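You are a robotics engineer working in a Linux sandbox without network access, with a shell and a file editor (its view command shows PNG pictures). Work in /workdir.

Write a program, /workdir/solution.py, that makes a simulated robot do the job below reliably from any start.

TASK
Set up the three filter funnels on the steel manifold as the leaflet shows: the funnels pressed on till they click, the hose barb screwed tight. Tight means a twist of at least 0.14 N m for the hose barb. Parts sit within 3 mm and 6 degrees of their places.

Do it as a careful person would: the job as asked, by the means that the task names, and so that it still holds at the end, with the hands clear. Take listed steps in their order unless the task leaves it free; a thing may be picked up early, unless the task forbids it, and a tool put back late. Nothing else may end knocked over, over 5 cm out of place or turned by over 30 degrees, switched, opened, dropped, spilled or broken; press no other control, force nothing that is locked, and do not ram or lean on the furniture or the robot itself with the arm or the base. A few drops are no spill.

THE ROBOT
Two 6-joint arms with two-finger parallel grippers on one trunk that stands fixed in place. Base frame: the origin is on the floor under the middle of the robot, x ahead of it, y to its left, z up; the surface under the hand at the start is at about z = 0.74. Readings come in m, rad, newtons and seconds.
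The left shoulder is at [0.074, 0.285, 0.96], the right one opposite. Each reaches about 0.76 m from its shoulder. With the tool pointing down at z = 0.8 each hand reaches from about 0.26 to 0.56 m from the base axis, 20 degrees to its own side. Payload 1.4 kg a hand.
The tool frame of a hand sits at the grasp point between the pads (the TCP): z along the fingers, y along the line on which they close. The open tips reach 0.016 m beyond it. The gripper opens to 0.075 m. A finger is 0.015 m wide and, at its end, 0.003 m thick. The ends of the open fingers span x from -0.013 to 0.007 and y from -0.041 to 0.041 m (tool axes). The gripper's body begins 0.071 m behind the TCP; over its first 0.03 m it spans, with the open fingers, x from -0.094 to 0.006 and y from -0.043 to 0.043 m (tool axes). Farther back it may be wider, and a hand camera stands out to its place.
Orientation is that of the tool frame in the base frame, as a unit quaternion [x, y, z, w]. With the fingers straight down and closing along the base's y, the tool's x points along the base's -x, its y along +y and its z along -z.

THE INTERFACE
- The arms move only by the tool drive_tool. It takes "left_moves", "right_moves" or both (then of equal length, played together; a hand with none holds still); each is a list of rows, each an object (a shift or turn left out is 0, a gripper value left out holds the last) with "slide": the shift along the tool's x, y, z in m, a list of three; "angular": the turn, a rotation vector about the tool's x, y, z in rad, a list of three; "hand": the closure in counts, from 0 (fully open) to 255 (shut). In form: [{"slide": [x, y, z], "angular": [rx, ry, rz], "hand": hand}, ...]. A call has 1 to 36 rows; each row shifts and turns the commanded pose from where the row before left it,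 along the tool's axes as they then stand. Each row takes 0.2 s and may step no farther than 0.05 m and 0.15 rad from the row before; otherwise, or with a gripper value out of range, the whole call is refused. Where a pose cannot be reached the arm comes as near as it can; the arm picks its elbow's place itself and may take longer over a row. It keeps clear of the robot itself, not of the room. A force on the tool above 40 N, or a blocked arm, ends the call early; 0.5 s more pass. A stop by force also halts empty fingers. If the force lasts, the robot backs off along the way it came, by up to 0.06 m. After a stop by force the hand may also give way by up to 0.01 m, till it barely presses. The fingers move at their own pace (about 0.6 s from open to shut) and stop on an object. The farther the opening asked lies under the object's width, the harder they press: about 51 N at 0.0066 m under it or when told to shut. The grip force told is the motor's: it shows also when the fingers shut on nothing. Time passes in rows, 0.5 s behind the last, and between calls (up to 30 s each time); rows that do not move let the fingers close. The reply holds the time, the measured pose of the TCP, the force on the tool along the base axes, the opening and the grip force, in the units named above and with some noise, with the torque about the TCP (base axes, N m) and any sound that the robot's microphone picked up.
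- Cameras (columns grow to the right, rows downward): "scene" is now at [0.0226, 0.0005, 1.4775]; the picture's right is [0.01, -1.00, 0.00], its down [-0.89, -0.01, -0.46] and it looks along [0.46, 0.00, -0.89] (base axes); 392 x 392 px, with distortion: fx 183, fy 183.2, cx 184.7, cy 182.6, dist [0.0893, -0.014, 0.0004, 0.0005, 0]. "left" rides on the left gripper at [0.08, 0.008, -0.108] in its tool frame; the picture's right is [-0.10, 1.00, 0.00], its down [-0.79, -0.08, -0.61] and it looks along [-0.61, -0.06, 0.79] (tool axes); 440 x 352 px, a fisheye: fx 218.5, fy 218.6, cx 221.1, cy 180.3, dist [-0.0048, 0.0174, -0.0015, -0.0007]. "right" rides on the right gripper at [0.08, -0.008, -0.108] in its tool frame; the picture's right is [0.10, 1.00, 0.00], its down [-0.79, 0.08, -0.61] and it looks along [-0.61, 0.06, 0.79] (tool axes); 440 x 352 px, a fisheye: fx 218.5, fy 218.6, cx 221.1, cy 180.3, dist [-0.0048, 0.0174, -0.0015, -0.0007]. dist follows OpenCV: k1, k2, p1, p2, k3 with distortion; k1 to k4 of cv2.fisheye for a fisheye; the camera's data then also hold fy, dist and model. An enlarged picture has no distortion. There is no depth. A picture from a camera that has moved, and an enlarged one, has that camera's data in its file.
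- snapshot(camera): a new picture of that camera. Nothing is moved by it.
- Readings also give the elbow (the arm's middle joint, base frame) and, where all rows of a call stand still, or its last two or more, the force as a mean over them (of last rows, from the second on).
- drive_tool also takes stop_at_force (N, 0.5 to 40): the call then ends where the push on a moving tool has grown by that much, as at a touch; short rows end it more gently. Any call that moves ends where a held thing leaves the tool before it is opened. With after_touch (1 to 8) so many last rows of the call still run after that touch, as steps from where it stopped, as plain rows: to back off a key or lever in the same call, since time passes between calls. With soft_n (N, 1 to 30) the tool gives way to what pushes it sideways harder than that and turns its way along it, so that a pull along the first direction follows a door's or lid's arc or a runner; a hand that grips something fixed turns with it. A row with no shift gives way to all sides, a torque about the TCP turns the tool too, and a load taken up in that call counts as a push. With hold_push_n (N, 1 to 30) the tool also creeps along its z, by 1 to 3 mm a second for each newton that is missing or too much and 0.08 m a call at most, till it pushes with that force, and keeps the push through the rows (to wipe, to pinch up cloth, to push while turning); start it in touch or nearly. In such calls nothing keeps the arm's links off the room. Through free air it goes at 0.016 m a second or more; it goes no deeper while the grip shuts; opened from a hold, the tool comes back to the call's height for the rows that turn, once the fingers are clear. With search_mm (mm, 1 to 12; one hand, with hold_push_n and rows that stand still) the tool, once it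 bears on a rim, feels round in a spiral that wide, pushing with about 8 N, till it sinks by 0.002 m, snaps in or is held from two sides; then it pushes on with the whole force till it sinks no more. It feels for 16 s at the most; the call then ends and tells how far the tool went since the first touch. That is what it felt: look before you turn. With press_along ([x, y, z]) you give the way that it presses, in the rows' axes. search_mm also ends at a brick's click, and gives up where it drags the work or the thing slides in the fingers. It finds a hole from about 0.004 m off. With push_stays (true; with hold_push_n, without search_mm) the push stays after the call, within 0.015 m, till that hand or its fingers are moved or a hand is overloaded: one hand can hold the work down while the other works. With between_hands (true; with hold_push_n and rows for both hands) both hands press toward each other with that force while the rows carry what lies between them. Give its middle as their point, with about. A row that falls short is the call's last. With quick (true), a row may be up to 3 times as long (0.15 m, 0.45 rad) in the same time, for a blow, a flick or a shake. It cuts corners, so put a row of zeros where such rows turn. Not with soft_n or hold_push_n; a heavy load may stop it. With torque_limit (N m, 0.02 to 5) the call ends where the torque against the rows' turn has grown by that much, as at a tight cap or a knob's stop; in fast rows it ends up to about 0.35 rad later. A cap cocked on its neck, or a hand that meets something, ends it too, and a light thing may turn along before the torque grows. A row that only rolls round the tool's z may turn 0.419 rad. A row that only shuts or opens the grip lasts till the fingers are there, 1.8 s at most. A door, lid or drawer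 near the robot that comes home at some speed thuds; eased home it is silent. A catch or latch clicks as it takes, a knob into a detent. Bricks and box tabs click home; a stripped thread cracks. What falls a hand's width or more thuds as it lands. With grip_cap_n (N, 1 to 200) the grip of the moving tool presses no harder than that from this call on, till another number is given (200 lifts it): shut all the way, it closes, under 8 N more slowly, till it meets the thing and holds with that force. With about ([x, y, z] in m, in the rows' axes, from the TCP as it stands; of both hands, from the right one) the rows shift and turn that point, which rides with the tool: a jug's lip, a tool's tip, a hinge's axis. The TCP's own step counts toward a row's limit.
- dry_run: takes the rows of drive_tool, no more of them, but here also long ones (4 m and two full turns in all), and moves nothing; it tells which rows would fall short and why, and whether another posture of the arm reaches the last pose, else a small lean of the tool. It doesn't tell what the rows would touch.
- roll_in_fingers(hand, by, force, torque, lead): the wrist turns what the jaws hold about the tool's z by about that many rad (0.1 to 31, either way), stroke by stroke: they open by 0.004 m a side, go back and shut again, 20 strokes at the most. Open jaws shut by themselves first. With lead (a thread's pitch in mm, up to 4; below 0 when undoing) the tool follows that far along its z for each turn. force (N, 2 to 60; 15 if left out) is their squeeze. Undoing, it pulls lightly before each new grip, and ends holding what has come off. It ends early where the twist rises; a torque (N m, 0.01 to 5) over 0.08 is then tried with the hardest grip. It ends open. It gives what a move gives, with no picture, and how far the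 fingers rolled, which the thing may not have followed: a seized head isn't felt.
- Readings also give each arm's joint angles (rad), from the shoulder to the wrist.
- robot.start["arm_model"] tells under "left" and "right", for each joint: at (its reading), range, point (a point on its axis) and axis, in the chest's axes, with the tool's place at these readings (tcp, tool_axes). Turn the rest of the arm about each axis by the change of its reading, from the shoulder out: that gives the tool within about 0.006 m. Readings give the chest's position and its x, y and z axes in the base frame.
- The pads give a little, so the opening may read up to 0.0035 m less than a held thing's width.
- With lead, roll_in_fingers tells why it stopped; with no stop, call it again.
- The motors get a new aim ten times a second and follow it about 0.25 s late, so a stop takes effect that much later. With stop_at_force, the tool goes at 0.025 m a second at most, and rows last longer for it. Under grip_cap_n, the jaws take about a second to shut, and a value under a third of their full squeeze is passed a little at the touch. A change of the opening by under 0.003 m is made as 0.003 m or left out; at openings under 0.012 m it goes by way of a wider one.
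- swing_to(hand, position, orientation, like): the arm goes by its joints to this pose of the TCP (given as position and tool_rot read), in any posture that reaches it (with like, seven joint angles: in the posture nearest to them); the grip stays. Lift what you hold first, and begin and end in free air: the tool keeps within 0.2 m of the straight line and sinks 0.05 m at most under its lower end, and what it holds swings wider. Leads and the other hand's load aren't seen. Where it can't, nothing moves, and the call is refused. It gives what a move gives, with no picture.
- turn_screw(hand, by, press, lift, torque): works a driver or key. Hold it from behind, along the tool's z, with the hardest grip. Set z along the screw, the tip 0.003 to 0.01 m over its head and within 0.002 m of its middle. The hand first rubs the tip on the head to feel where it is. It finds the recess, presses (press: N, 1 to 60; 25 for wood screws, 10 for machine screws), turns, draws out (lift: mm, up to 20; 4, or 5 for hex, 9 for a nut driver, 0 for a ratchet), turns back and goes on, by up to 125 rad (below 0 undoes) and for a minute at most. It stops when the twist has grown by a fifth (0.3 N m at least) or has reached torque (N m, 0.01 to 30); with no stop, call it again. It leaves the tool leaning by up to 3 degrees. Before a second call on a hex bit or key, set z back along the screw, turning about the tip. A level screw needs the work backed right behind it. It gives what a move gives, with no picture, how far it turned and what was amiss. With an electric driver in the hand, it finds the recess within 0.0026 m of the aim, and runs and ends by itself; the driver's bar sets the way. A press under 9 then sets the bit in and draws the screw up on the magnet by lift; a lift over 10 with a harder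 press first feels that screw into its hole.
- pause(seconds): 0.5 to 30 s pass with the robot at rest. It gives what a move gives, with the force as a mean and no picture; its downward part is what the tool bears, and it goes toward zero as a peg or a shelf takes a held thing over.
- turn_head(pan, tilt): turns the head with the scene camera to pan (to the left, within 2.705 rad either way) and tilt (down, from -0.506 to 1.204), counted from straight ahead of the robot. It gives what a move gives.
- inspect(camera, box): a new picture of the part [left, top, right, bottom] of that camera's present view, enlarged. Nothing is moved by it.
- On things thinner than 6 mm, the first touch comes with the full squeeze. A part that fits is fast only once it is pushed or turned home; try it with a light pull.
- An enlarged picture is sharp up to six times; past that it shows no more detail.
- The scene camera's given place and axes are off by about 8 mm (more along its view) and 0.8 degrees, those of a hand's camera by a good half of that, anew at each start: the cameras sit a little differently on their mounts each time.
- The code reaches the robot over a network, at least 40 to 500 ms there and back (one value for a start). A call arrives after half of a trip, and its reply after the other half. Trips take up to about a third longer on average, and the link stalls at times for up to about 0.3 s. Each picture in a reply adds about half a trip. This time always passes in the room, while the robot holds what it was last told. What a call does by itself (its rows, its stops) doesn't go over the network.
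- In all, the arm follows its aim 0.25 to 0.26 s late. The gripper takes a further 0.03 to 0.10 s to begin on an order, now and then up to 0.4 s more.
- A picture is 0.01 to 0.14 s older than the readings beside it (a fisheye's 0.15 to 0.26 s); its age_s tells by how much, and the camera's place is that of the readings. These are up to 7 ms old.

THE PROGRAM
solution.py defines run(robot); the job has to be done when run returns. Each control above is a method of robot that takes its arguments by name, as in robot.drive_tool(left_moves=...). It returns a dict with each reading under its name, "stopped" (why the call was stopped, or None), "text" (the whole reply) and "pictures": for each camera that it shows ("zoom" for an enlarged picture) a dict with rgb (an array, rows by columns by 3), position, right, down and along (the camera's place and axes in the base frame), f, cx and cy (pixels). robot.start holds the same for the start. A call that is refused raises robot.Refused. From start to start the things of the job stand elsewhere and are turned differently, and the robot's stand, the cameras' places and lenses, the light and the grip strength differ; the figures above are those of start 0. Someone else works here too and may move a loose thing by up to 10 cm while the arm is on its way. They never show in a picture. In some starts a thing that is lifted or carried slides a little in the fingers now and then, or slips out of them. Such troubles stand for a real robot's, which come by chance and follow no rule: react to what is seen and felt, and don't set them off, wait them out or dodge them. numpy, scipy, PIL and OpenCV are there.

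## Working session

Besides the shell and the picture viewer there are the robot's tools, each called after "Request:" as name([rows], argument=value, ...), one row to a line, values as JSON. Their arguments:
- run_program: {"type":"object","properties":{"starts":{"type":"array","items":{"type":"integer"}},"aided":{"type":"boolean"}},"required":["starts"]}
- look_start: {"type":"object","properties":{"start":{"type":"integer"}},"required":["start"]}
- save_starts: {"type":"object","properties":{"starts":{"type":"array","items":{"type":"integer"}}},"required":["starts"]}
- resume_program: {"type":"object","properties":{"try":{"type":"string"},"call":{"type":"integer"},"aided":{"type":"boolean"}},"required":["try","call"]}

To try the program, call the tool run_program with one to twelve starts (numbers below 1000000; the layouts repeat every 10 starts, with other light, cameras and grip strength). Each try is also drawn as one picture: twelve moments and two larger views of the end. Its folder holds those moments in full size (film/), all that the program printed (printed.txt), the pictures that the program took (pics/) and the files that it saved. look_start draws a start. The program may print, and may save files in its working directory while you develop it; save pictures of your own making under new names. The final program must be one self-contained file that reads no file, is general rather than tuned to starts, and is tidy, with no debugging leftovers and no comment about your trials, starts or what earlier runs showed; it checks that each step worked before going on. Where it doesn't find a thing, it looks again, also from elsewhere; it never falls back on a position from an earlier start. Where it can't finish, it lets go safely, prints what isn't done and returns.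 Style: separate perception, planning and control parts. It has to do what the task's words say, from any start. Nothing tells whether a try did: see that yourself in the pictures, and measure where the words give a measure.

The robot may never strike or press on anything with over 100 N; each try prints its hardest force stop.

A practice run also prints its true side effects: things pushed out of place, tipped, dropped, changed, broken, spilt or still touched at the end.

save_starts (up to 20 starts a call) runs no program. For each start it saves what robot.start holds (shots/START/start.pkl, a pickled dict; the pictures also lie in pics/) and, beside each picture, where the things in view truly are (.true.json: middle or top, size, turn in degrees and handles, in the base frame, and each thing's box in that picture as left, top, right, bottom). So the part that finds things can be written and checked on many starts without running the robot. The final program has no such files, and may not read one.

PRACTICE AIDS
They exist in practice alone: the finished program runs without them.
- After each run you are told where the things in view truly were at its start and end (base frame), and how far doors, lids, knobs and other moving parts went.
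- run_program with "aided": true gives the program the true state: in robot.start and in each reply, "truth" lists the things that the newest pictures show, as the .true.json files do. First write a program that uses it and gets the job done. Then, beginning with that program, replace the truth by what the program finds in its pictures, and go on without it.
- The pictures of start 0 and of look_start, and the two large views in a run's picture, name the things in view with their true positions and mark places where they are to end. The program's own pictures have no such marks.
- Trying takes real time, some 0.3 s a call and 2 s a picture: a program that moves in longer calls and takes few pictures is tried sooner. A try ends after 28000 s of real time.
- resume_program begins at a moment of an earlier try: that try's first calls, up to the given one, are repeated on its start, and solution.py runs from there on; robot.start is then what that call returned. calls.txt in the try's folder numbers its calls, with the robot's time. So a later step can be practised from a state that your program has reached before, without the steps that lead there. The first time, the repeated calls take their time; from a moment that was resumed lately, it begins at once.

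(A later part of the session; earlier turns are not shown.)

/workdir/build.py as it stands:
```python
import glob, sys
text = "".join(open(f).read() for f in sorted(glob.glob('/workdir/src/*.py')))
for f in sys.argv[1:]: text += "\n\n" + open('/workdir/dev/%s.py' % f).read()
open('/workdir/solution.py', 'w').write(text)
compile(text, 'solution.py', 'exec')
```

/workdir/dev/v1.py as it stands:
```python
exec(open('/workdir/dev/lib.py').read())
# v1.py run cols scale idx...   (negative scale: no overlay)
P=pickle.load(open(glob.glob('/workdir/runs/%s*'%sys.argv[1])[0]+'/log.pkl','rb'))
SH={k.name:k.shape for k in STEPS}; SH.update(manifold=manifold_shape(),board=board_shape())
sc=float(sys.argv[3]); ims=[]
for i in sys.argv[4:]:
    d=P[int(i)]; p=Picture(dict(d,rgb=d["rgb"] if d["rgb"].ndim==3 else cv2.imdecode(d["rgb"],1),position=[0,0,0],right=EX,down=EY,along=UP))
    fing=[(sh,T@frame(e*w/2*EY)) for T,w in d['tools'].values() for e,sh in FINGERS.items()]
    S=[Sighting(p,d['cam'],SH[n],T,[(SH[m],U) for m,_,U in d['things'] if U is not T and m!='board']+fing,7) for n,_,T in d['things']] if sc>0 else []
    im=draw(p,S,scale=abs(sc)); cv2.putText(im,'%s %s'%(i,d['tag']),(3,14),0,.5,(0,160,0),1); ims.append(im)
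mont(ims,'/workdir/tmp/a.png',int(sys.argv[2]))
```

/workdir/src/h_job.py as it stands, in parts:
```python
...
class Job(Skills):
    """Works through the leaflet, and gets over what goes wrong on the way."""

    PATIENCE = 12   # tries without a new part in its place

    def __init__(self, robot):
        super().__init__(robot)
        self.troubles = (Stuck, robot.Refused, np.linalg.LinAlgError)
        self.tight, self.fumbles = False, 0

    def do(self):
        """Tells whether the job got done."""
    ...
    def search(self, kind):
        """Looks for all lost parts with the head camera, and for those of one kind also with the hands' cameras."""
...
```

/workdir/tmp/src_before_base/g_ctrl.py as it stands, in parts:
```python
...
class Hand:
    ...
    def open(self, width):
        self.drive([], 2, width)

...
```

```bash
cd /workdir && python3 - <<'EOF'
import glob,re
for d in sorted(glob.glob('runs/03[3-7]*')):
    L=open(d+'/printed.txt').read().split('\n')
    out=[];kind=None
    for i,l in enumerate(L):
        if l.startswith('PICK'): kind=l.split()[2]
        if l.startswith('PUT'):
            tilt=re.search(r'tilt (\d+)',l).group(1)
            for m in L[i+1:i+8]:
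                if m.startswith('PICK'): break
                if 'settle' in m:
                    e=re.search(r'err \[([^\]]*)\]',m).group(1).split()
                    out.append('%s%s:%s'%(kind[:3],tilt,e[2])); break
    print(d[5:],' '.join(out))
EOF
```

```text
033_start120 bar90:1.9
033_start125 fun0:1.4 lid0:0.6 fun91:1.4 bar90:1.2
033_start126 fun91:1.4 bar90:0.9
033_start127 bar90:1.3 bar90:-0.1
034_start121 bar90:2.0
034_start122 bar90:1.1
034_start123 fun91:1.8 bar90:1.2
034_start124 fun91:1.0 bar90:3.1
034_start128 fun91:0.9 bar90:0.8
034_start129 bar90:1.3
034_start135 fun0:2.0 lid0:1.0 fun91:1.3 bar90:1.6
034_start137 fun91:0.4 bar90:1.5 bar90:1.3
035_start0 
036_start131 bar90:1.5 bar90:1.5 bar90:1.3
036_start132 bar90:1.9
036_start138 fun91:0.9 bar90:2.0
036_start147 bar90:0.6 bar90:0.2
037_start140 bar90:1.8
037_start143 fun91:1.6 bar90:1.0
037_start144 fun91:1.4 bar90:2.0
037_start145 fun0:12.4 lid0:1.1 bas62:1.4 fun91:1.2 bar90:4.3
037_start146 fun91:1.5 bar90:1.6
037_start149 bar90:1.2 bar90:0.9
037_start155 fun0:1.5 lid0:1.1 fun91:1.2 bar90:2.4
037_start157 bar90:2.2 bar90:2.0 bar90:1.0 bar90:0.7
```

```bash
cd /workdir && OMP_NUM_THREADS=1 python3 dev/v1.py 037_start157 4 0.7 93 95 99 101 105 107 111 113
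```

```text
(no output)
```

View /workdir/tmp/a.png

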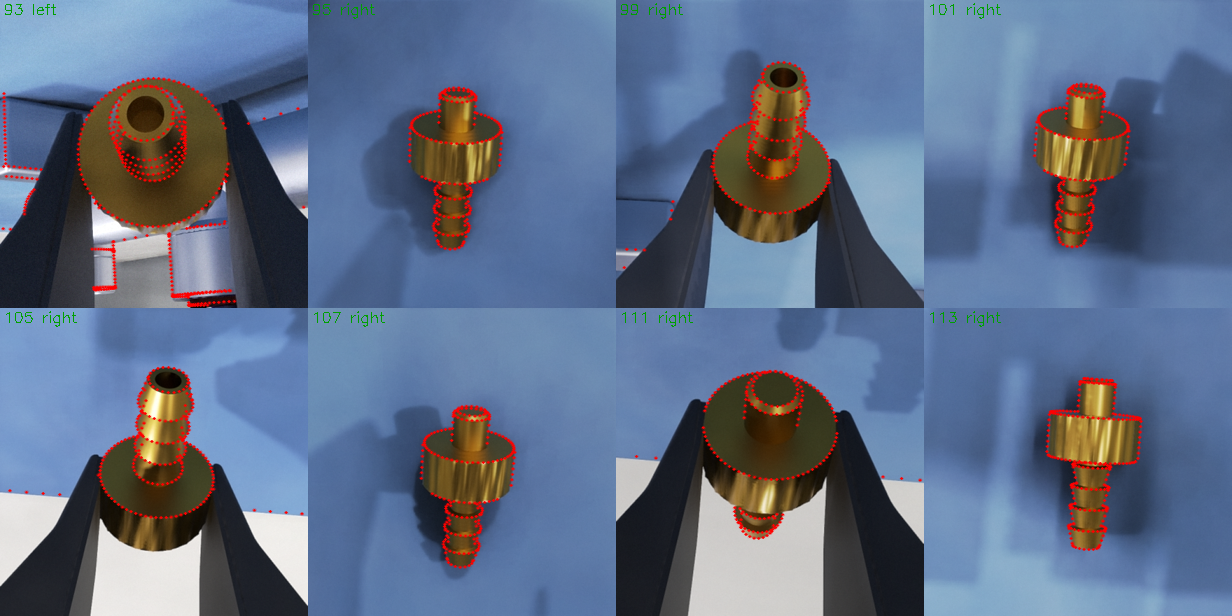

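```bash
cd /workdir && sed -i 's/PATIENCE = 12 /PATIENCE = 16 /' src/h_job.py && python3 build.py && wc solution.py && awk 'length>120' solution.py; python3 -m pyflakes solution.py 2>&1 | head; python3 - <<'EOF'
import ast,re,collections
src=open('/workdir/solution.py').read()
t=ast.parse(src)
names=set()
for n in ast.walk(t):
    if isinstance(n,(ast.FunctionDef,ast.ClassDef)): names.add(n.name)
    if isinstance(n,ast.Name) and isinstance(n.ctx,ast.Store): names.add(n.id)
    if isinstance(n,ast.Attribute) and isinstance(n.ctx,ast.Store): names.add(n.attr)
    if isinstance(n,ast.arg): names.add(n.arg)
loads=collections.Counter()
for n in ast.walk(t):
    if isinstance(n,ast.Name) and isinstance(n.ctx,ast.Load): loads[n.id]+=1
    if isinstance(n,ast.Attribute) and isinstance(n.ctx,ast.Load): loads[n.attr]+=1
print([n for n in names if not loads[n]])
# unused locals/args per function
for f in ast.walk(t):
    if isinstance(f,ast.FunctionDef):
        st={n.id for n in ast.walk(f) if isinstance(n,ast.Name) and isinstance(n.ctx,ast.Store)}|{a.arg for a in f.args.args}
        ld={n.id for n in ast.walk(f) if isinstance(n,ast.Name) and isinstance(n.ctx,ast.Load)}
        u=st-ld-{'_','self'}
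        if u: print(f.name,u)
print(re.findall(r'.*(?:open\(|print\(|pickle|truth).*',src))
EOF
```

```text
  2070  13124 106645 solution.py
python3.13: No module named pyflakes
['_', 'run']
['    def open(self, width):', '        hand.open(opening)', '            hand.open(opening)', '                print(f"Trying again: {trouble}.")', '            print(f"Going on, though {trouble}.")', '        print(f"Not done: {\', \'.join(left)}." if left else "The three funnels are set up and the hose barb is tight.")']
```

```bash
cd /workdir && sed -n 1,60p src/a_geom.py; echo ......; cat src/d_pic.py
```

```text
"""Sets up three filter funnels and a hose barb on a steel manifold.

The leaflet's order is: filter bases, filter supports, funnels (pressed till they click), lids, hose barb.
Perception fits models of the kit to the edges in the pictures and learns the errors of the arms as it goes.
Planning chooses hand, grip and path for each part. Control drives the soft arms and checks every step.
"""
import itertools
from collections import Counter

import cv2
import numpy as np
from scipy.spatial import ConvexHull
from scipy.spatial.transform import Rotation


class Stuck(Exception):
    """A step can't be done as things stand."""


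# ----------------------------------------------------------------------------
# Geometry
# ----------------------------------------------------------------------------
MM = 0.001
DEG = np.pi / 180
EX, EY, UP = np.eye(3)
norm = np.linalg.norm


def unit(v):
    v = np.asarray(v, float)
    return v / (norm(v, axis=-1, keepdims=True) + 1e-12)


def rot(w):
    return cv2.Rodrigues(np.asarray(w, float))[0]


def rotvec(R):
    w = 0.5 * np.array([R[2, 1] - R[1, 2], R[0, 2] - R[2, 0], R[1, 0] - R[0, 1]])
    sin, cos = norm(w), 0.5 * (R[0, 0] + R[1, 1] + R[2, 2] - 1)
    if cos < -0.9:
        return Rotation.from_matrix(R).as_rotvec()
    return w * (np.arctan2(sin, cos) / sin if sin > 1e-9 else 1.0)


def frame(p=(0, 0, 0), R=np.eye(3)):
    T = np.eye(4)
    T[:3, :3], T[:3, 3] = R, p
    return T


def inv(T):
    return frame(-T[:3, 3] @ T[:3, :3], T[:3, :3].T)


def carry(T, points):
    return np.asarray(points) @ T[:3, :3].T + T[:3, 3]


def twist(x):
......


# ----------------------------------------------------------------------------
# Perception
# ----------------------------------------------------------------------------
class Picture:
    """One picture with its lens; points are given in the camera's own frame."""

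    COLOURS = ("blue", "amber", "white", "dark")

    def __init__(self, data):
        self.rgb = np.ascontiguousarray(data["rgb"])
        self.size = np.array(self.rgb.shape[1::-1])
        self.f = np.array([data["f"], data.get("fy", data["f"])])
        self.centre = np.array([data["cx"], data["cy"]])
        self.model, self.dist = data.get("model"), data.get("dist")
        axes = np.array([data["right"], data["down"], data["along"]]).T
        self.told = frame(data["position"], Rotation.from_matrix(axes).as_matrix())
        self._slopes, self._edge_maps, self._colour_maps, self.grain = None, {}, None, None

    def project(self, X):
        if self.model == "fisheye":
            r = np.hypot(X[..., 0], X[..., 1]) + 1e-12
            t = np.arctan2(r, X[..., 2])
            bend = np.polyval([*self.dist[3::-1], 1], np.minimum(t * t, 2.0))
            xy = X[..., :2] * (t * bend / r)[..., None]
        else:
            xy = X[..., :2] / np.maximum(X[..., 2:], 1e-4)
            if self.model:
                k1, k2, p1, p2, k3 = self.dist
                r2 = np.minimum((xy * xy).sum(-1, keepdims=True), 4.0)
                lean = np.array([p2, p1])
                xy = xy * (np.polyval([k3, k2, k1, 1], r2) + 2 * (xy @ lean)[..., None]) + r2 * lean
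        return xy * self.f + self.centre

    def shows(self, u, margin=3):
        inside = ((u > margin) & (u < self.size - 1 - margin)).all(-1)
        if self.model == "fisheye":
            inside &= norm((u - self.centre) / self.f, axis=-1) < 1.0
        return inside

    def colour_maps(self):
        """How well each pixel matches each of the COLOURS, from 0 to 1."""
        if self._colour_maps is None:
            r, g, b = cv2.split(cv2.GaussianBlur(self.rgb.astype(np.float32), (0, 0), 1) + 8)
            cold = (b - r) / (b + r)
            self._colour_maps = np.array([ramp(cold, 0.05, 0.28), ramp(-cold, 0.12, 0.25),
                                          ramp(-abs(cold + 0.03), -0.17, -0.1) * ramp(g, 70, 120),
                                          ramp(-g, -170, -110) * ramp(-cold, -0.3, -0.15)])
        return self._colour_maps

    def slopes(self):
        """Colour gradients (brightness and two colour differences) along columns and rows."""
        if self._slopes is None:
            mix = np.float32([[0.3, 0.45, 0.25], [0.7, -0.7, 0], [0.35, 0.35, -0.7]])
            im = cv2.GaussianBlur(cv2.transform(self.rgb.astype(np.float32), mix), (0, 0), 0.7)
            self._slopes = [cv2.Sobel(im, -1, *d, scale=0.125) for d in ((1, 0), (0, 1))]
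            power = (self._slopes[0] ** 2 + self._slopes[1] ** 2).sum(-1)[::3, ::3]
            self.grain = max(0.5, float(np.sqrt(np.percentile(power, 40))))
        return self._slopes

    def edge_peaks(self, u, normals, reach):
        """Offsets along each normal at which an edge may lie, and their merit from 0 to 1."""
        at = (u[:, None] + np.arange(-reach - 1, reach + 2)[:, None] * normals[:, None]).astype(np.float32)
        gx, gy = (cv2.remap(g, at, None, cv2.INTER_LINEAR) for g in self.slopes())
        nx, ny = normals[:, :1, None], normals[:, 1:, None]
        across, along = norm(gx * nx + gy * ny, axis=-1), norm(gy * nx - gx * ny, axis=-1)
        before, mid, after = across[:, :-2], across[:, 1:-1], across[:, 2:]
        peak = (mid > before) & (mid >= after)
        fine = peak * 0.5 * (after - before) / np.maximum(2 * mid - before - after, 1e-6)
        return np.arange(-reach, reach + 1) + fine, peak * self._merit(mid, along[:, 1:-1])

    def _merit(self, across, along):
        clean = np.maximum(across - 1.5 * along - 0.7 * self.grain, 0)
        return clean / (clean + 1.5 * self.grain + 1)

    def edge_maps(self, shrink):
        """Edge merit for each of eight directions, at a reduced size."""
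        if shrink not in self._edge_maps:
            gx, gy = self.slopes()
            xx, xy, yy = (np.einsum("ijk,ijk->ij", a, b) for a, b in ((gx, gx), (gx, gy), (gy, gy)))
            turns = [(float(np.cos(a)), float(np.sin(a))) for a in np.arange(8) * np.pi / 8]
            power = [np.sqrt(np.abs(xx * c * c + xy * 2 * c * s + yy * s * s)) for c, s in turns]
            maps = [self._merit(power[k], power[k - 4]) for k in range(8)]
            maps = [cv2.GaussianBlur(m, (0, 0), 0.8 * shrink)[::shrink, ::shrink] for m in maps]
            self._edge_maps[shrink] = np.minimum(np.array(maps) * (0.7 + 0.3 * shrink), 0.8)
        return self._edge_maps[shrink]


def direction_bins(normals):
    return np.round(np.arctan2(normals[:, 1], normals[:, 0]) * 8 / np.pi).astype(int) % 8


def slide_template(maps, layers, u, reach):
    """The sum of maps[layer] over the points u, for every shift of up to `reach` pixels."""
    total = np.zeros((2 * reach + 1, 2 * reach + 1), np.float32)
    corner = np.round(u).astype(int) - reach
    start, stop = np.maximum(corner, 0), np.minimum(corner + len(total), maps.shape[:0:-1])
    table = np.column_stack([layers, start, stop, start - corner, stop - corner])[(stop > start).all(1)]
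    for layer, x0, y0, x1, y1, a0, b0, a1, b1 in table.tolist():
        total[b0:b1, a0:a1] += maps[layer, y0:y1, x0:x1]
    return total


class Belief:
    """A Kalman filter over the poses of things and cameras and the errors of the arms."""

    def __init__(self):
        self.members, self.cov = [], np.zeros((0, 0))

    def enrol(self, member, sigma):
        span = slice(len(self.cov), len(self.cov) + len(sigma))
        self.members.append(member)
        self.cov = np.pad(self.cov, (0, len(sigma)))
        self.loosen(span, sigma)
        return span

    def loosen(self, span, sigma, keep=1.0, axes=None):
        """Keeps a share of what is known of these unknowns and adds new doubt along the axes."""
        self.cov[span] *= np.reshape(keep, (-1, 1))
        self.cov[:, span] *= keep
        doubt = np.diag(sigma) if axes is None else axes * sigma
        self.cov[span, span] += doubt @ doubt.T

    def update(self, B, spread, z, information):
        """Takes in the best fit z of B @ error, whose prior covariance was `spread`."""
        gain = self.cov @ B.T
        step = gain @ np.linalg.solve(spread, z)
        self.cov = self.cov - gain @ information @ np.linalg.solve(np.eye(len(z)) + spread @ information, gain.T)
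        self.cov = (self.cov + self.cov.T) / 2
        for member in self.members:
            member.correct(step[member.span])


def doubt(mm, degrees):
    """Standard deviations of a pose."""
    return np.concatenate([np.broadcast_to(mm, 3) * MM, np.broadcast_to(degrees, 3) * DEG])


class Body:
    """Something with an uncertain pose, which may ride on another body or on a tool."""

    def __init__(self, belief, local, sigma, parent=None, shape=None):
        self.belief, self.local, self.parent, self.shape = belief, local, parent, shape
        self.span = belief.enrol(self, sigma)

    @property
    def pose(self):
        return self.local if self.parent is None else self.parent.pose @ self.local

    @property
    def middle(self):
        return carry(self.pose, self.shape.middle)

    def correct(self, step):
        self.local = self.local @ twist(step)

    def screws(self):
        """Its twist in the base frame per unit of each unknown of the belief."""
        J = np.zeros((6, len(self.belief.cov))) if self.parent is None else self.parent.screws()
        J[:, self.span] += adjoint(self.pose)
        return J

    def loosen(self, sigma, axes=None, keep=1.0):
        """Adds doubt along the axes of a frame: by default the base's, at the body's middle."""
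        axes = frame(self.middle) if axes is None else axes
        self.belief.loosen(self.span, sigma, keep, adjoint(inv(self.pose) @ axes))

    def put(self, pose, sigma, parent=None, axes=None):
        self.parent, self.local = parent, pose if parent is None else inv(parent.pose) @ pose
        self.loosen(sigma, axes, keep=0.0)


class Thing(Body):
    """The board, the manifold or a part of the kit: lost, fixed, loose, held or seated."""

    def __init__(self, belief, shape, kind=None):
        super().__init__(belief, np.eye(4), doubt(1, 1), shape=shape)
        self.kind, self.state, self.seen, self.fetches = kind, "lost", False, 0

    def near(self, pose, distance, tilt):
        """Whether it lies at a pose, but for a turn about its axis."""
        return (norm(self.middle - carry(pose, self.shape.middle)) < distance
                and angle(self.pose[:3, 2], pose[:3, 2]) < tilt)


class Tool:
    """Where a gripper truly is: its reading, corrected by what the cameras taught about the arm."""

    PLAY = np.array([0.1, 0.04, 0.05, 0.1, 0.15, 0.2]) * DEG
    BACKLASH = np.array([0.13, 0, 0, 0, 0.05, 0.1]) * DEG
    USUAL = np.array([0, 0.5, 1.2, 1.1, 0, 0])

    def __init__(self, belief, arm, told, width):
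        self.belief, self.arm, self.width = belief, arm, width
        self.q, self.base, self.slack = arm.joints(told), np.eye(4), np.zeros(6)
        self.weights = np.concatenate([np.zeros(18), np.array([0.8, 0.5, 0.9, 0.15]) * DEG])
        offsets, gains, sags = [0.5, 1.5, 1.5, 3, 1.5, 2.5], [0.15, 0.3, 0.3, 0.3, 0.3, 0.15], [0.8, 0.3, 0.3, 0.12]
        self.span = belief.enrol(self, np.concatenate([self.PLAY, np.array(offsets + gains + sags) * DEG,
                                                       doubt((12, 6, 8), (0.3, 0.7, 0.5))]))
        self._refresh()
        B = (adjoint(inv(self.pose)) @ self.screws())[:3]
        belief.update(B, B @ belief.cov @ B.T, np.zeros(3), np.eye(3) / (7 * MM) ** 2)

    def _terms(self, q):
        """Joint errors per unit of each weight: play, offsets, gains and sag under gravity."""
        terms = np.zeros(q.shape + (22,))
        j, pitch = np.arange(6), q[..., 1:4].sum(-1)
        hand_out, hand_aside = np.sin(pitch) * (0.4 + 0.6 * np.cos(q[..., 4])), np.cos(pitch) * np.sin(q[..., 4])
        terms[..., j, j] = terms[..., j, j + 6] = 1
        terms[..., j, j + 12] = q - self.USUAL
        terms[..., 2, 18] = np.sin(q[..., 1] + q[..., 2]) - 0.9
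        terms[..., 2, 19] = terms[..., 3, 20] = hand_out
        terms[..., 4, 20], terms[..., 4, 21] = 0.6 * hand_aside, np.tanh(hand_aside / 0.06)
        return terms

    def poses(self, q):
        """True poses at joint readings q."""
        return self.base @ self.arm.pose(q + self._terms(q) @ self.weights + self.slack)

    def joints(self, poses):
        """Joint readings at which the tool truly has these poses."""
        q = true = self.arm.joints(inv(self.base) @ poses)
        for _ in range(2):
            q = true - self._terms(q) @ self.weights - self.slack
        return q

    def lean(self, q, force, point):
        """How far the aim has to lie beyond readings q for the tool to press straight down at a point."""
        screws = adjoint(self.base) @ self.arm.screws(q + self._terms(q) @ self.weights)
        return -force * np.concatenate([UP, np.cross(point, UP)]) @ screws / Arm.STIFFNESS

    def _refresh(self):
        self.pose = self.poses(self.q)

    def follow(self, q):
        """The joints have moved on to q, so the play in them has settled anew."""
        keep = np.exp(-np.abs(q - self.q) / 0.05)
        self.belief.loosen(slice(self.span.start, self.span.start + 6), self.PLAY * np.sqrt(1 - keep ** 2), keep)
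        self.weights[:6] *= keep
        self.slack = np.clip(self.slack - 0.5 * (q - self.q), -self.BACKLASH, self.BACKLASH)
        self.q = q
        self._refresh()

    def correct(self, step):
        self.weights = self.weights + step[:22]
        self.arm.set_limits(self.weights[6:12])
        self.base = self.base @ frame(self.arm.base) @ twist(step[22:]) @ frame(-self.arm.base)
        self._refresh()

    def screws(self):
        J, terms = np.zeros((6, len(self.belief.cov))), self._terms(self.q)
        joints = adjoint(self.base) @ self.arm.screws(self.q + terms @ self.weights)
        J[:, self.span] = np.hstack([joints @ terms, adjoint(self.base @ frame(self.arm.base))])
        return J

    @property
    def shape(self):
        return finger_outline(self.width)

    def solids(self, whole=True):
        """Shapes and poses of the fingers and, if asked, of the whole hand and arm."""
        fingers = [(shape, self.pose @ frame(side * self.width / 2 * EY)) for side, shape in FINGERS.items()]
        points = self.arm.knuckles(self.q)
        limbs = [(LIMB, axis_frame(a, b - a)) for a, b in zip(points[:2], points[1:])]
        return fingers + ([(PALM, self.pose)] + limbs if whole else [])


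class Sighting:
    """The edges of one body as a picture should show them; z is a twist of the body."""

    def __init__(self, picture, camera, shape, pose, screens=(), spacing=5):
        self.picture, self.shape, self.relative = picture, shape, inv(camera) @ pose
        eye = camera[:3, 3]
        step = spacing * max(0.1, norm(carry(pose, shape.middle) - eye)) / picture.f[0]
        points, tangents = shape.edges(carry(inv(pose), eye), step)
        ahead = carry(self.relative, points)
        seen = picture.shows(picture.project(ahead)) & (ahead[:, 2] > 0.03)
        seen[seen] = unscreened(eye, carry(pose, points[seen]), screens if seen.any() else [])
        self.points, self.tangents, self.share = points[seen], tangents[seen], seen.mean()

    def outline(self):
        """Which of the edge points have the background on one side."""
        eye = inv(self.relative)[:3, 3]
        aside = 0.4 * MM * unit(np.cross(self.points - eye, self.tangents))
        return ~np.all([self.shape.hides(eye, 2 * (self.points + d) - eye, 0) for d in (aside, -aside)], 0)

    def project(self, z=np.zeros(6)):
        """Pixels and normals of the edge points."""
        T = self.relative @ twist(z)
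        u = self.picture.project(carry(T, self.points))
        along = unit(self.picture.project(carry(T, self.points + 1e-4 * self.tangents)) - u)
        return u, along[:, ::-1] * (-1, 1)

    def flow(self, z=np.zeros(6)):
        """How the pixels move with z."""
        T = self.relative @ twist(z)
        X = carry(T, self.points)
        g = (self.picture.project(X[:, None] + 1e-6 * T[:3, :3].T) - self.picture.project(X)[:, None]) / 1e-6
        g = g.transpose(0, 2, 1)
        return np.concatenate([g, np.cross(self.points[:, None], g)], -1)


class EdgeFit:
    """Finds the twists, given their prior covariance, that lay sightings on a picture's edges."""

    WEIGHT = 0.15   # neighbouring edge points err together, so each counts for less than one

    def __init__(self, sightings, spread):
        self.sightings, self.spread, self.picture = sightings, spread, sightings[0].picture
        self.prior = np.linalg.inv(spread)
        fits = [self._refine(z) for z in self._starts()]
        _, self.z, self.information, merits = max(fits, key=lambda fit: fit[0])
        found, outline = ramp(merits, 0.03, 0.25), np.concatenate([s.outline() for s in sightings])
        # An inner edge between faces of one colour may not show, so missing it counts for little.
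        self.quality = found.sum() / (found.sum() + (1 - found) @ np.where(outline, 1, 0.3) + 1)
        self.surprise = self.z @ self.prior @ self.z

    def _linearise(self, z):
        twists = z.reshape(-1, 6)
        u, normals = (np.vstack(a) for a in zip(*[s.project(t) for s, t in zip(self.sightings, twists)]))
        flow, row = np.zeros((len(u), 2, len(z))), 0
        for k, (s, t) in enumerate(zip(self.sightings, twists)):
            flow[row:row + len(s.points), :, 6 * k:6 * k + 6] = s.flow(t)
            row += len(s.points)
        return u, normals, flow

    def _starts(self):
        """Rough fits: samples of the prior, each slid over the picture to where it fits best."""
        zero = np.zeros(len(self.spread))
        u, normals, flow = self._linearise(zero)
        drift = flow.mean(0)
        shifts = drift @ self.spread @ drift.T + 1e-6 * np.eye(2)
        gain = self.spread @ drift.T @ np.linalg.inv(shifts)
        samples = np.random.default_rng(0).standard_normal((400, len(zero))) @ np.linalg.cholesky(self.spread).T
        samples = np.vstack([zero, 1.2 * (samples - samples @ drift.T @ gain.T)])
        few = slice(None, None, 1 + len(u) // 160)
        bends = samples @ np.einsum("nij,ni->nj", flow[few], normals[few]).T
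        reach = min(3.5 * np.sqrt(np.linalg.eigvalsh(shifts)[1]) + 1, 150)
        shrink = 1 if reach < 15 else 2 if reach < 50 else 3
        grid = np.arange(-int(reach / shrink), int(reach / shrink) + 1) * shrink
        grid = np.stack(np.meshgrid(grid, grid), -1)
        unlikely = np.einsum("abi,ij,abj->ab", grid, np.linalg.inv(shifts + np.eye(2)), grid)
        found, apart = [], np.full(len(samples), np.inf)
        while len(found) < 60 and apart.max() > 1.2 * shrink:
            k = np.argmax(apart > max(1.2 * shrink, np.median(apart))) if found else 0
            apart = np.minimum(apart, np.sqrt(np.mean((bends - bends[k]) ** 2, 1)))
            fit = slide_template(self.picture.edge_maps(shrink), direction_bins(normals[few]),
                                 (u + flow @ samples[k])[few] / shrink, len(grid) // 2)
            fit = fit / len(u[few]) - 0.004 * (unlikely + min(samples[k] @ self.prior @ samples[k], 6))
            best = np.unravel_index(fit.argmax(), fit.shape)
            found.append((fit[best], samples[k] + gain @ grid[best]))
        return [z for _, z in sorted(found, key=lambda f: -f[0])[:3]] + [zero]

    def _refine(self, z):
        for reach, widths in ((7, (3, 2.5, 2)), (5, (2, 1.5, 1.2)), (3, (1, 0.8, 0.8))):
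            u, normals, flow = self._linearise(z)
            A, rows, z0 = np.einsum("nij,ni->nj", flow, normals), np.arange(len(u)), z
            offsets, merits = self.picture.edge_peaks(u, normals, reach)
            for width in np.repeat(widths, 2):
                near = merits * np.exp(-0.5 * ((offsets - (A @ (z - z0))[:, None]) / width) ** 2)
                chosen = near.argmax(1)
                weighted = A.T * (near[rows, chosen] * self.WEIGHT / min(width, 1.5) ** 2)
                information = weighted @ A
                z = np.linalg.solve(information + self.prior, weighted @ (offsets[rows, chosen] + A @ z0))
        merits = near[rows, chosen]
        return np.sqrt(merits).sum() - z @ self.prior @ z, z, information, merits
```

Request:
run_program(starts=[200,201,202,203,204,205,206,207,208,209])

```text
start 200: the program ran to its end; ended at 1126 s after 410 calls; force stops 0; side effects: none; picture: runs/038_start200/film.png
truly, at the start (base frame, m): filter base middle [0.492, -0.213, 0.769], turned -90.0 degrees; filter support middle [0.253, 0.174, 0.75], turned -9.0 degrees; funnel lid middle [0.541, 0.265, 0.76], turned 136.0 degrees; filter base middle [0.368, -0.216, 0.769], turned 66.0 degrees; filter support middle [0.325, -0.066, 0.757], turned -177.0 degrees; funnel lid middle [0.285, 0.355, 0.76], turned 65.0 degrees; filter base middle [0.264, -0.25, 0.769], turned 64.0 degrees; filter support middle [0.37, 0.18, 0.757], turned 91.0 degrees; funnel lid middle [0.381, 0.274, 0.76], turned 131.0 degrees; filter funnel middle [0.415, -0.376, 0.768], turned 171.0 degrees; filter funnel middle [0.504, -0.411, 0.768], turned -106.0 degrees; filter funnel middle [0.284, -0.365, 0.773], turned -85.0 degrees; hose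 barb middle [0.465, 0.462, 0.753], turned -106.0 degrees; blue work board middle [0.427, 0.03, 0.75], turned -90.0 degrees; steel manifold middle [0.477, 0.03, 0.778], turned -90.0 degrees
truly, at the end (base frame, m): filter base middle [0.476, 0.045, 0.811], turned -60.0 degrees; funnel lid middle [0.476, 0.044, 0.901], turned 113.0 degrees; filter base middle [0.477, 0.144, 0.811], turned 113.0 degrees; funnel lid middle [0.477, 0.145, 0.901], turned -24.0 degrees; filter base middle [0.476, -0.056, 0.811], turned 7.0 degrees; funnel lid middle [0.477, -0.056, 0.901], turned 93.0 degrees; filter funnel middle [0.476, -0.056, 0.86], turned -69.0 degrees; filter funnel middle [0.477, 0.144, 0.86], turned 179.0 degrees; filter funnel middle [0.476, 0.045, 0.86], turned 153.0 degrees; hose barb middle [0.475, -0.128, 0.816], turned 115.0 degrees
Trying again: the hose barb lies otherwise than it seemed.
The three funnels are set up and the hose barb is tight.

start 201: the program ran to its end; ended at 955 s after 421 calls; force stops 0; side effects: none; picture: runs/038_start201/film.png
truly, at the start (base frame, m): filter base middle [0.492, -0.313, 0.769], turned -90.0 degrees; filter support middle [0.305, 0.011, 0.758], turned -116.0 degrees; funnel lid middle [0.492, 0.175, 0.76], turned -90.0 degrees; filter base middle [0.384, -0.353, 0.769], turned -103.0 degrees; filter support middle [0.263, -0.13, 0.757], turned -89.0 degrees; funnel lid middle [0.399, 0.175, 0.76], turned -90.0 degrees; filter base middle [0.284, -0.288, 0.769], turned 99.0 degrees; filter support middle [0.32, -0.212, 0.757], turned 44.0 degrees; funnel lid middle [0.291, 0.2, 0.76], turned -36.0 degrees; filter funnel middle [0.482, -0.463, 0.773], turned -91.0 degrees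; filter funnel middle [0.389, -0.503, 0.768], turned -151.0 degrees; filter funnel middle [0.306, -0.405, 0.783], turned -90.0 degrees; hose barb middle [0.512, 0.27, 0.761], turned -147.0 degrees; blue work board middle [0.427, -0.07, 0.75], turned -90.0 degrees; steel manifold middle [0.477, -0.07, 0.778], turned -90.0 degrees
truly, at the end (base frame, m): filter base middle [0.477, 0.044, 0.811], turned -24.0 degrees; funnel lid middle [0.476, -0.056, 0.901], turned -113.0 degrees; filter base middle [0.475, -0.155, 0.811], turned -127.0 degrees; funnel lid middle [0.474, -0.155, 0.901], turned -121.0 degrees; filter base middle [0.476, -0.056, 0.811], turned 60.0 degrees; funnel lid middle [0.476, 0.044, 0.901], turned 1.0 degrees; filter funnel middle [0.475, -0.155, 0.86], turned -132.0 degrees; filter funnel middle [0.476, -0.056, 0.86], turned 161.0 degrees; filter funnel middle [0.477, 0.044, 0.86], turned 8.0 degrees; hose barb middle [0.474, -0.227, 0.816], turned -98.0 degrees
Trying again: the fingers didn't close on the filter base.
Trying again: the filter base is no longer where it was.
Trying again: the filter support lies otherwise than it seemed.
The three funnels are set up and the hose barb is tight.

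start 202: the program ran to its end; ended at 958 s after 414 calls; force stops 0; side effects: none; picture: runs/038_start202/film.png
truly, at the start (base frame, m): filter base middle [0.514, -0.293, 0.769], turned 15.0 degrees; filter support middle [0.332, 0.213, 0.757], turned 170.0 degrees; funnel lid middle [0.492, 0.175, 0.76], turned -90.0 degrees; filter base middle [0.42, -0.33, 0.769], turned 5.0 degrees; filter support middle [0.31, -0.067, 0.757], turned 108.0 degrees; funnel lid middle [0.331, 0.289, 0.76], turned 138.0 degrees; filter base middle [0.341, -0.351, 0.769], turned -157.0 degrees; filter support middle [0.33, -0.444, 0.757], turned -161.0 degrees; funnel lid middle [0.251, 0.061, 0.758], turned 81.0 degrees; filter funnel middle [0.483, -0.498, 0.768], turned 172.0 degrees; filter funnel middle [0.476, -0.416, 0.776], turned 116.0 degrees; filter funnel middle [0.351, -0.214, 0.776], turned -25.0 degrees; hose barb middle [0.46, 0.263, 0.761], turned -124.0 degrees; blue work board middle [0.427, -0.07, 0.75], turned -90.0 degrees; steel manifold middle [0.477, -0.07, 0.778], turned -90.0 degrees
truly, at the end (base frame, m): filter base middle [0.477, -0.055, 0.811], turned 45.0 degrees; funnel lid middle [0.477, -0.156, 0.901], turned -126.0 degrees; filter base middle [0.477, 0.045, 0.811], turned 42.0 degrees; funnel lid middle [0.476, -0.056, 0.901], turned 147.0 degrees; filter base middle [0.477, -0.155, 0.811], turned -119.0 degrees; funnel lid middle [0.478, 0.045, 0.901], turned -40.0 degrees; filter funnel middle [0.477, 0.045, 0.86], turned 143.0 degrees; filter funnel middle [0.477, -0.155, 0.86], turned -90.0 degrees; filter funnel middle [0.477, -0.055, 0.86], turned 163.0 degrees; hose barb middle [0.477, -0.227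, 0.816], turned -84.0 degrees
Trying again: the right arm stopped short: stopped in row 6 (right hand): the held thing left the tool; the commanded pose is now the measured one.
The three funnels are set up and the hose barb is tight.

start 203: the program ran to its end; ended at 1018 s after 388 calls; force stops 0; side effects: none; picture: runs/038_start203/film.png
truly, at the start (base frame, m): filter base middle [0.525, -0.216, 0.769], turned 91.0 degrees; filter support middle [0.3, -0.101, 0.757], turned -142.0 degrees; funnel lid middle [0.492, 0.275, 0.76], turned -90.0 degrees; filter base middle [0.419, -0.225, 0.769], turned 16.0 degrees; filter support middle [0.376, -0.046, 0.757], turned -4.0 degrees; funnel lid middle [0.399, 0.275, 0.76], turned -90.0 degrees; filter base middle [0.326, -0.232, 0.769], turned 175.0 degrees; filter support middle [0.342, 0.21, 0.757], turned 179.0 degrees; funnel lid middle [0.295, 0.301, 0.76], turned -166.0 degrees; filter funnel middle [0.542, -0.394, 0.767], turned -168.0 degrees; filter funnel middle [0.466, -0.343, 0.776], turned 6.0 degrees; filter funnel middle [0.314, -0.317, 0.776], turned -175.0 degrees; hose barb middle [0.504, 0.366, 0.761], turned 134.0 degrees; blue work board middle [0.427, 0.03, 0.75], turned -90.0 degrees; steel manifold middle [0.477, 0.03, 0.778], turned -90.0 degrees
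truly, at the end (base frame, m): filter base middle [0.475, 0.044, 0.811], turned 118.0 degrees; funnel lid middle [0.474, -0.056, 0.901], turned -128.0 degrees; filter base middle [0.477, 0.144, 0.811], turned 52.0 degrees; funnel lid middle [0.475, 0.044, 0.901], turned -106.0 degrees; filter base middle [0.473, -0.056, 0.811], turned 158.0 degrees; funnel lid middle [0.477, 0.144, 0.901], turned -129.0 degrees; filter funnel middle [0.477, 0.144, 0.86], turned 169.0 degrees; filter funnel middle [0.475, 0.044, 0.86], turned 171.0 degrees; filter funnel middle [0.473, -0.056, 0.86], turned -179.0 degrees; hose barb middle [0.473, -0.128, 0.816], turned -88.0 degrees
The three funnels are set up and the hose barb is tight.

start 204: the program ran to its end; ended at 915 s after 411 calls; force stops 0; side effects: none; picture: runs/038_start204/film.png
truly, at the start (base frame, m): filter base middle [0.579, -0.238, 0.769], turned -3.0 degrees; filter support middle [0.287, 0.09, 0.757], turned -77.0 degrees; funnel lid middle [0.492, 0.225, 0.76], turned -90.0 degrees; filter base middle [0.399, -0.263, 0.769], turned -90.0 degrees; filter support middle [0.271, 0.024, 0.757], turned 82.0 degrees; funnel lid middle [0.348, 0.372, 0.758], turned -2.0 degrees; filter base middle [0.27, -0.228, 0.769], turned -110.0 degrees; filter support middle [0.386, -0.181, 0.757], turned -101.0 degrees; funnel lid middle [0.267, 0.282, 0.76], turned 30.0 degrees; filter funnel middle [0.503, -0.441, 0.768], turned -153.0 degrees; filter funnel middle [0.409, -0.369, 0.776], turned -121.0 degrees; filter funnel middle [0.268, -0.334, 0.775], turned -80.0 degrees; hose barb middle [0.432, 0.37, 0.753], turned 19.0 degrees; blue work board middle [0.427, -0.02, 0.75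], turned -90.0 degrees; steel manifold middle [0.477, -0.02, 0.778], turned -90.0 degrees
truly, at the end (base frame, m): filter base middle [0.477, -0.005, 0.811], turned 16.0 degrees; funnel lid middle [0.477, -0.106, 0.901], turned -113.0 degrees; filter base middle [0.477, 0.095, 0.811], turned -64.0 degrees; funnel lid middle [0.478, -0.004, 0.901], turned -85.0 degrees; filter base middle [0.477, -0.105, 0.811], turned -156.0 degrees; funnel lid middle [0.477, 0.096, 0.901], turned 82.0 degrees; filter funnel middle [0.477, -0.105, 0.86], turned -92.0 degrees; filter funnel middle [0.477, -0.005, 0.86], turned 162.0 degrees; filter funnel middle [0.477, 0.095, 0.86], turned 163.0 degrees; hose barb middle [0.477, -0.177, 0.816], turned 154.0 degrees
The three funnels are set up and the hose barb is tight.

start 205: the program ran to its end; ended at 1048 s after 445 calls; force stops 0; side effects: none; picture: runs/038_start205/film.png
truly, at the start (base frame, m): filter base middle [0.635, -0.194, 0.769], turned -159.0 degrees; filter support middle [0.458, 0.188, 0.758], turned 52.0 degrees; funnel lid middle [0.681, 0.086, 0.76], turned 176.0 degrees; filter base middle [0.491, -0.226, 0.769], turned 24.0 degrees; filter support middle [0.392, -0.107, 0.757], turned 95.0 degrees; funnel lid middle [0.517, 0.273, 0.76], turned -96.0 degrees; filter base middle [0.472, -0.048, 0.769], turned 175.0 degrees; filter support middle [0.391, 0.063, 0.758], turned -137.0 degrees; funnel lid middle [0.405, 0.382, 0.76], turned 81.0 degrees; filter funnel middle [0.634, -0.328, 0.776], turned 26.0 degrees; filter funnel middle [0.485, -0.331, 0.776], turned 23.0 degrees; filter funnel middle [0.349, -0.327, 0.773], turned 129.0 degrees; hose barb middle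 [0.535, 0.413, 0.753], turned 158.0 degrees; blue work board middle [0.527, 0.03, 0.75], turned -90.0 degrees; steel manifold middle [0.577, 0.03, 0.778], turned -90.0 degrees
truly, at the end (base frame, m): filter base middle [0.579, -0.055, 0.811], turned -144.0 degrees; funnel lid middle [0.579, -0.055, 0.901], turned 146.0 degrees; filter base middle [0.579, 0.045, 0.811], turned 49.0 degrees; funnel lid middle [0.578, 0.145, 0.901], turned -103.0 degrees; filter base middle [0.578, 0.144, 0.811], turned -164.0 degrees; funnel lid middle [0.579, 0.045, 0.901], turned 44.0 degrees; filter funnel middle [0.579, -0.055, 0.86], turned -180.0 degrees; filter funnel middle [0.579, 0.045, 0.86], turned 178.0 degrees; filter funnel middle [0.578, 0.144, 0.86], turned -179.0 degrees; hose barb middle [0.579, -0.127, 0.816], turned -56.0 degrees
The three funnels are set up and the hose barb is tight.

start 206: the program ran to its end; ended at 1105 s after 415 calls; force stops 0; side effects: none; picture: runs/038_start206/film.png
truly, at the start (base frame, m): filter base middle [0.559, -0.242, 0.769], turned 100.0 degrees; filter support middle [0.423, 0.122, 0.757], turned -107.0 degrees; funnel lid middle [0.61, 0.207, 0.76], turned -65.0 degrees; filter base middle [0.425, -0.265, 0.769], turned -98.0 degrees; filter support middle [0.38, -0.014, 0.757], turned 179.0 degrees; funnel lid middle [0.308, 0.066, 0.76], turned 93.0 degrees; filter base middle [0.33, -0.238, 0.769], turned -170.0 degrees; filter support middle [0.438, -0.115, 0.757], turned -4.0 degrees; funnel lid middle [0.321, 0.265, 0.76], turned -15.0 degrees; filter funnel middle [0.593, -0.346, 0.776], turned -10.0 degrees; filter funnel middle [0.416, -0.534, 0.768], turned 71.0 degrees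; filter funnel middle [0.34, -0.411, 0.773], turned -37.0 degrees; hose barb middle [0.487, 0.348, 0.761], turned 4.0 degrees; blue work board middle [0.477, -0.02, 0.75], turned -90.0 degrees; steel manifold middle [0.527, -0.02, 0.778], turned -90.0 degrees
truly, at the end (base frame, m): filter base middle [0.528, -0.005, 0.811], turned 122.0 degrees; funnel lid middle [0.528, -0.004, 0.901], turned -85.0 degrees; filter base middle [0.528, 0.095, 0.811], turned -65.0 degrees; funnel lid middle [0.529, -0.106, 0.901], turned 20.0 degrees; filter base middle [0.529, -0.106, 0.811], turned 180.0 degrees; funnel lid middle [0.527, 0.095, 0.901], turned 23.0 degrees; filter funnel middle [0.529, -0.106, 0.86], turned -176.0 degrees; filter funnel middle [0.528, 0.095, 0.86], turned 65.0 degrees; filter funnel middle [0.528, -0.005, 0.86], turned 163.0 degrees; hose barb middle [0.53, -0.177, 0.816], turned -71.0 degrees
The three funnels are set up and the hose barb is tight.

start 207: the program ran to its end; ended at 1029 s after 457 calls; force stops 0; side effects: none; picture: runs/038_start207/film.png
truly, at the start (base frame, m): filter base middle [0.724, -0.267, 0.769], turned 157.0 degrees; filter support middle [0.512, 0.101, 0.757], turned 162.0 degrees; funnel lid middle [0.673, 0.209, 0.76], turned 15.0 degrees; filter base middle [0.453, -0.268, 0.769], turned 45.0 degrees; filter support middle [0.419, 0.138, 0.757], turned -90.0 degrees; funnel lid middle [0.461, 0.311, 0.76], turned -91.0 degrees; filter base middle [0.482, -0.05, 0.769], turned -51.0 degrees; filter support middle [0.403, -0.085, 0.75], turned -43.0 degrees; funnel lid middle [0.403, 0.052, 0.758], turned -112.0 degrees; filter funnel middle [0.573, -0.328, 0.776],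 turned -2.0 degrees; filter funnel middle [0.567, -0.49, 0.768], turned -112.0 degrees; filter funnel middle [0.427, -0.413, 0.773], turned -33.0 degrees; hose barb middle [0.588, 0.33, 0.761], turned 160.0 degrees; blue work board middle [0.577, -0.02, 0.75], turned -90.0 degrees; steel manifold middle [0.627, -0.02, 0.778], turned -90.0 degrees
truly, at the end (base frame, m): filter base middle [0.634, -0.104, 0.811], turned -172.0 degrees; funnel lid middle [0.629, 0.096, 0.901], turned 8.0 degrees; filter base middle [0.631, -0.005, 0.811], turned 68.0 degrees; funnel lid middle [0.631, -0.004, 0.901], turned -112.0 degrees; filter base middle [0.629, 0.096, 0.811], turned -31.0 degrees; funnel lid middle [0.634, -0.104, 0.901], turned 136.0 degrees; filter funnel middle [0.631, -0.005, 0.86], turned 107.0 degrees; filter funnel middle [0.634, -0.104, 0.86], turned 122.0 degrees; filter funnel middle [0.629, 0.096, 0.86], turned 166.0 degrees; hose barb middle [0.635, -0.177, 0.816], turned -91.0 degrees
The three funnels are set up and the hose barb is tight.

start 208: the program ran to its end; ended at 1034 s after 436 calls; force stops 0; side effects: none; picture: runs/038_start208/film.png
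truly, at the start (base frame, m): filter base middle [0.556, -0.309, 0.769], turned -21.0 degrees; filter support middle [0.341, 0.098, 0.758], turned 2.0 degrees; funnel lid middle [0.511, 0.179, 0.76], turned -127.0 degrees; filter base middle [0.299, -0.447, 0.769], turned 25.0 degrees; filter support middle [0.379, -0.134, 0.757], turned 97.0 degrees; funnel lid middle [0.25, 0.019, 0.758], turned -73.0 degrees; filter base middle [0.358, -0.236, 0.769], turned -4.0 degrees; filter support middle [0.416, -0.353, 0.757], turned 66.0 degrees; funnel lid middle [0.301, 0.288, 0.76], turned 180.0 degrees; filter funnel middle [0.562, -0.382, 0.776], turned 14.0 degrees; filter funnel middle [0.428, -0.502, 0.768], turned -161.0 degrees; filter funnel middle [0.272, -0.304, 0.775], turned 78.0 degrees; hose barb middle [0.431, 0.223, 0.761], turned -158.0 degrees; blue work board middle [0.427, -0.07, 0.75], turned -90.0 degrees; steel manifold middle [0.477, -0.07, 0.778], turned -90.0 degrees
truly, at the end (base frame, m): funnel lid middle [0.479, -0.156, 0.901], turned -179.0 degrees; filter base middle [0.478, -0.055, 0.811], turned 114.0 degrees; funnel lid middle [0.478, 0.045, 0.901], turned -177.0 degrees; filter base middle [0.478, 0.045, 0.811], turned 10.0 degrees; funnel lid middle [0.478, -0.055, 0.901], turned -165.0 degrees; filter funnel middle [0.478, -0.055, 0.86], turned 67.0 degrees; filter funnel middle [0.479, -0.156, 0.86], turned -168.0 degrees; filter funnel middle [0.478, 0.045, 0.86], turned 131.0 degrees; hose barb middle [0.479, -0.227, 0.816], turned -86.0 degrees
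Trying again: the fingers didn't close on the filter support.
Trying again: the filter support is no longer where it was.
The three funnels are set up and the hose barb is tight.

start 209: the program ran to its end; ended at 1077 s after 429 calls; force stops 0; side effects: none; picture: runs/038_start209/film.png
truly, at the start (base frame, m): filter base middle [0.582, -0.227, 0.769], turned 179.0 degrees; filter support middle [0.319, 0.309, 0.757], turned -144.0 degrees; funnel lid middle [0.558, 0.176, 0.76], turned 47.0 degrees; filter base middle [0.399, -0.313, 0.769], turned -90.0 degrees; filter support middle [0.296, -0.054, 0.758], turned -108.0 degrees; funnel lid middle [0.377, 0.069, 0.76], turned -94.0 degrees; filter base middle [0.306, -0.313, 0.769], turned -90.0 degrees; filter support middle [0.284, -0.426, 0.757], turned 60.0 degrees; funnel lid middle [0.366, 0.185, 0.76], turned 35.0 degrees; filter funnel middle [0.447, -0.394, 0.776], turned 95.0 degrees; filter funnel middle [0.433, -0.497, 0.768], turned 159.0 degrees; filter funnel middle [0.309, -0.226, 0.776], turned -69.0 degrees; hose barb middle [0.379, 0.292, 0.761], turned -80.0 degrees; blue work board middle [0.427, -0.07, 0.75], turned -90.0 degrees; steel manifold middle [0.477, -0.07, 0.778], turned -90.0 degrees
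truly, at the end (base frame, m): filter base middle [0.477, 0.045, 0.811], turned -152.0 degrees; funnel lid middle [0.476, 0.045, 0.901], turned 39.0 degrees; filter base middle [0.477, -0.055, 0.811], turned -62.0 degrees; funnel lid middle [0.477, -0.155, 0.901], turned -126.0 degrees; funnel lid middle [0.477, -0.055, 0.901], turned -11.0 degrees; filter funnel middle [0.477, -0.055, 0.86], turned -136.0 degrees; filter funnel middle [0.477, -0.155, 0.86], turned -85.0 degrees; filter funnel middle [0.477, 0.045, 0.86], turned 171.0 degrees; hose barb middle [0.476, -0.227, 0.816], turned 55.0 degrees
Trying again: the fingers didn't close on the hose barb.
Trying again: the hose barb is no longer where it was.
The three funnels are set up and the hose barb is tight.
```

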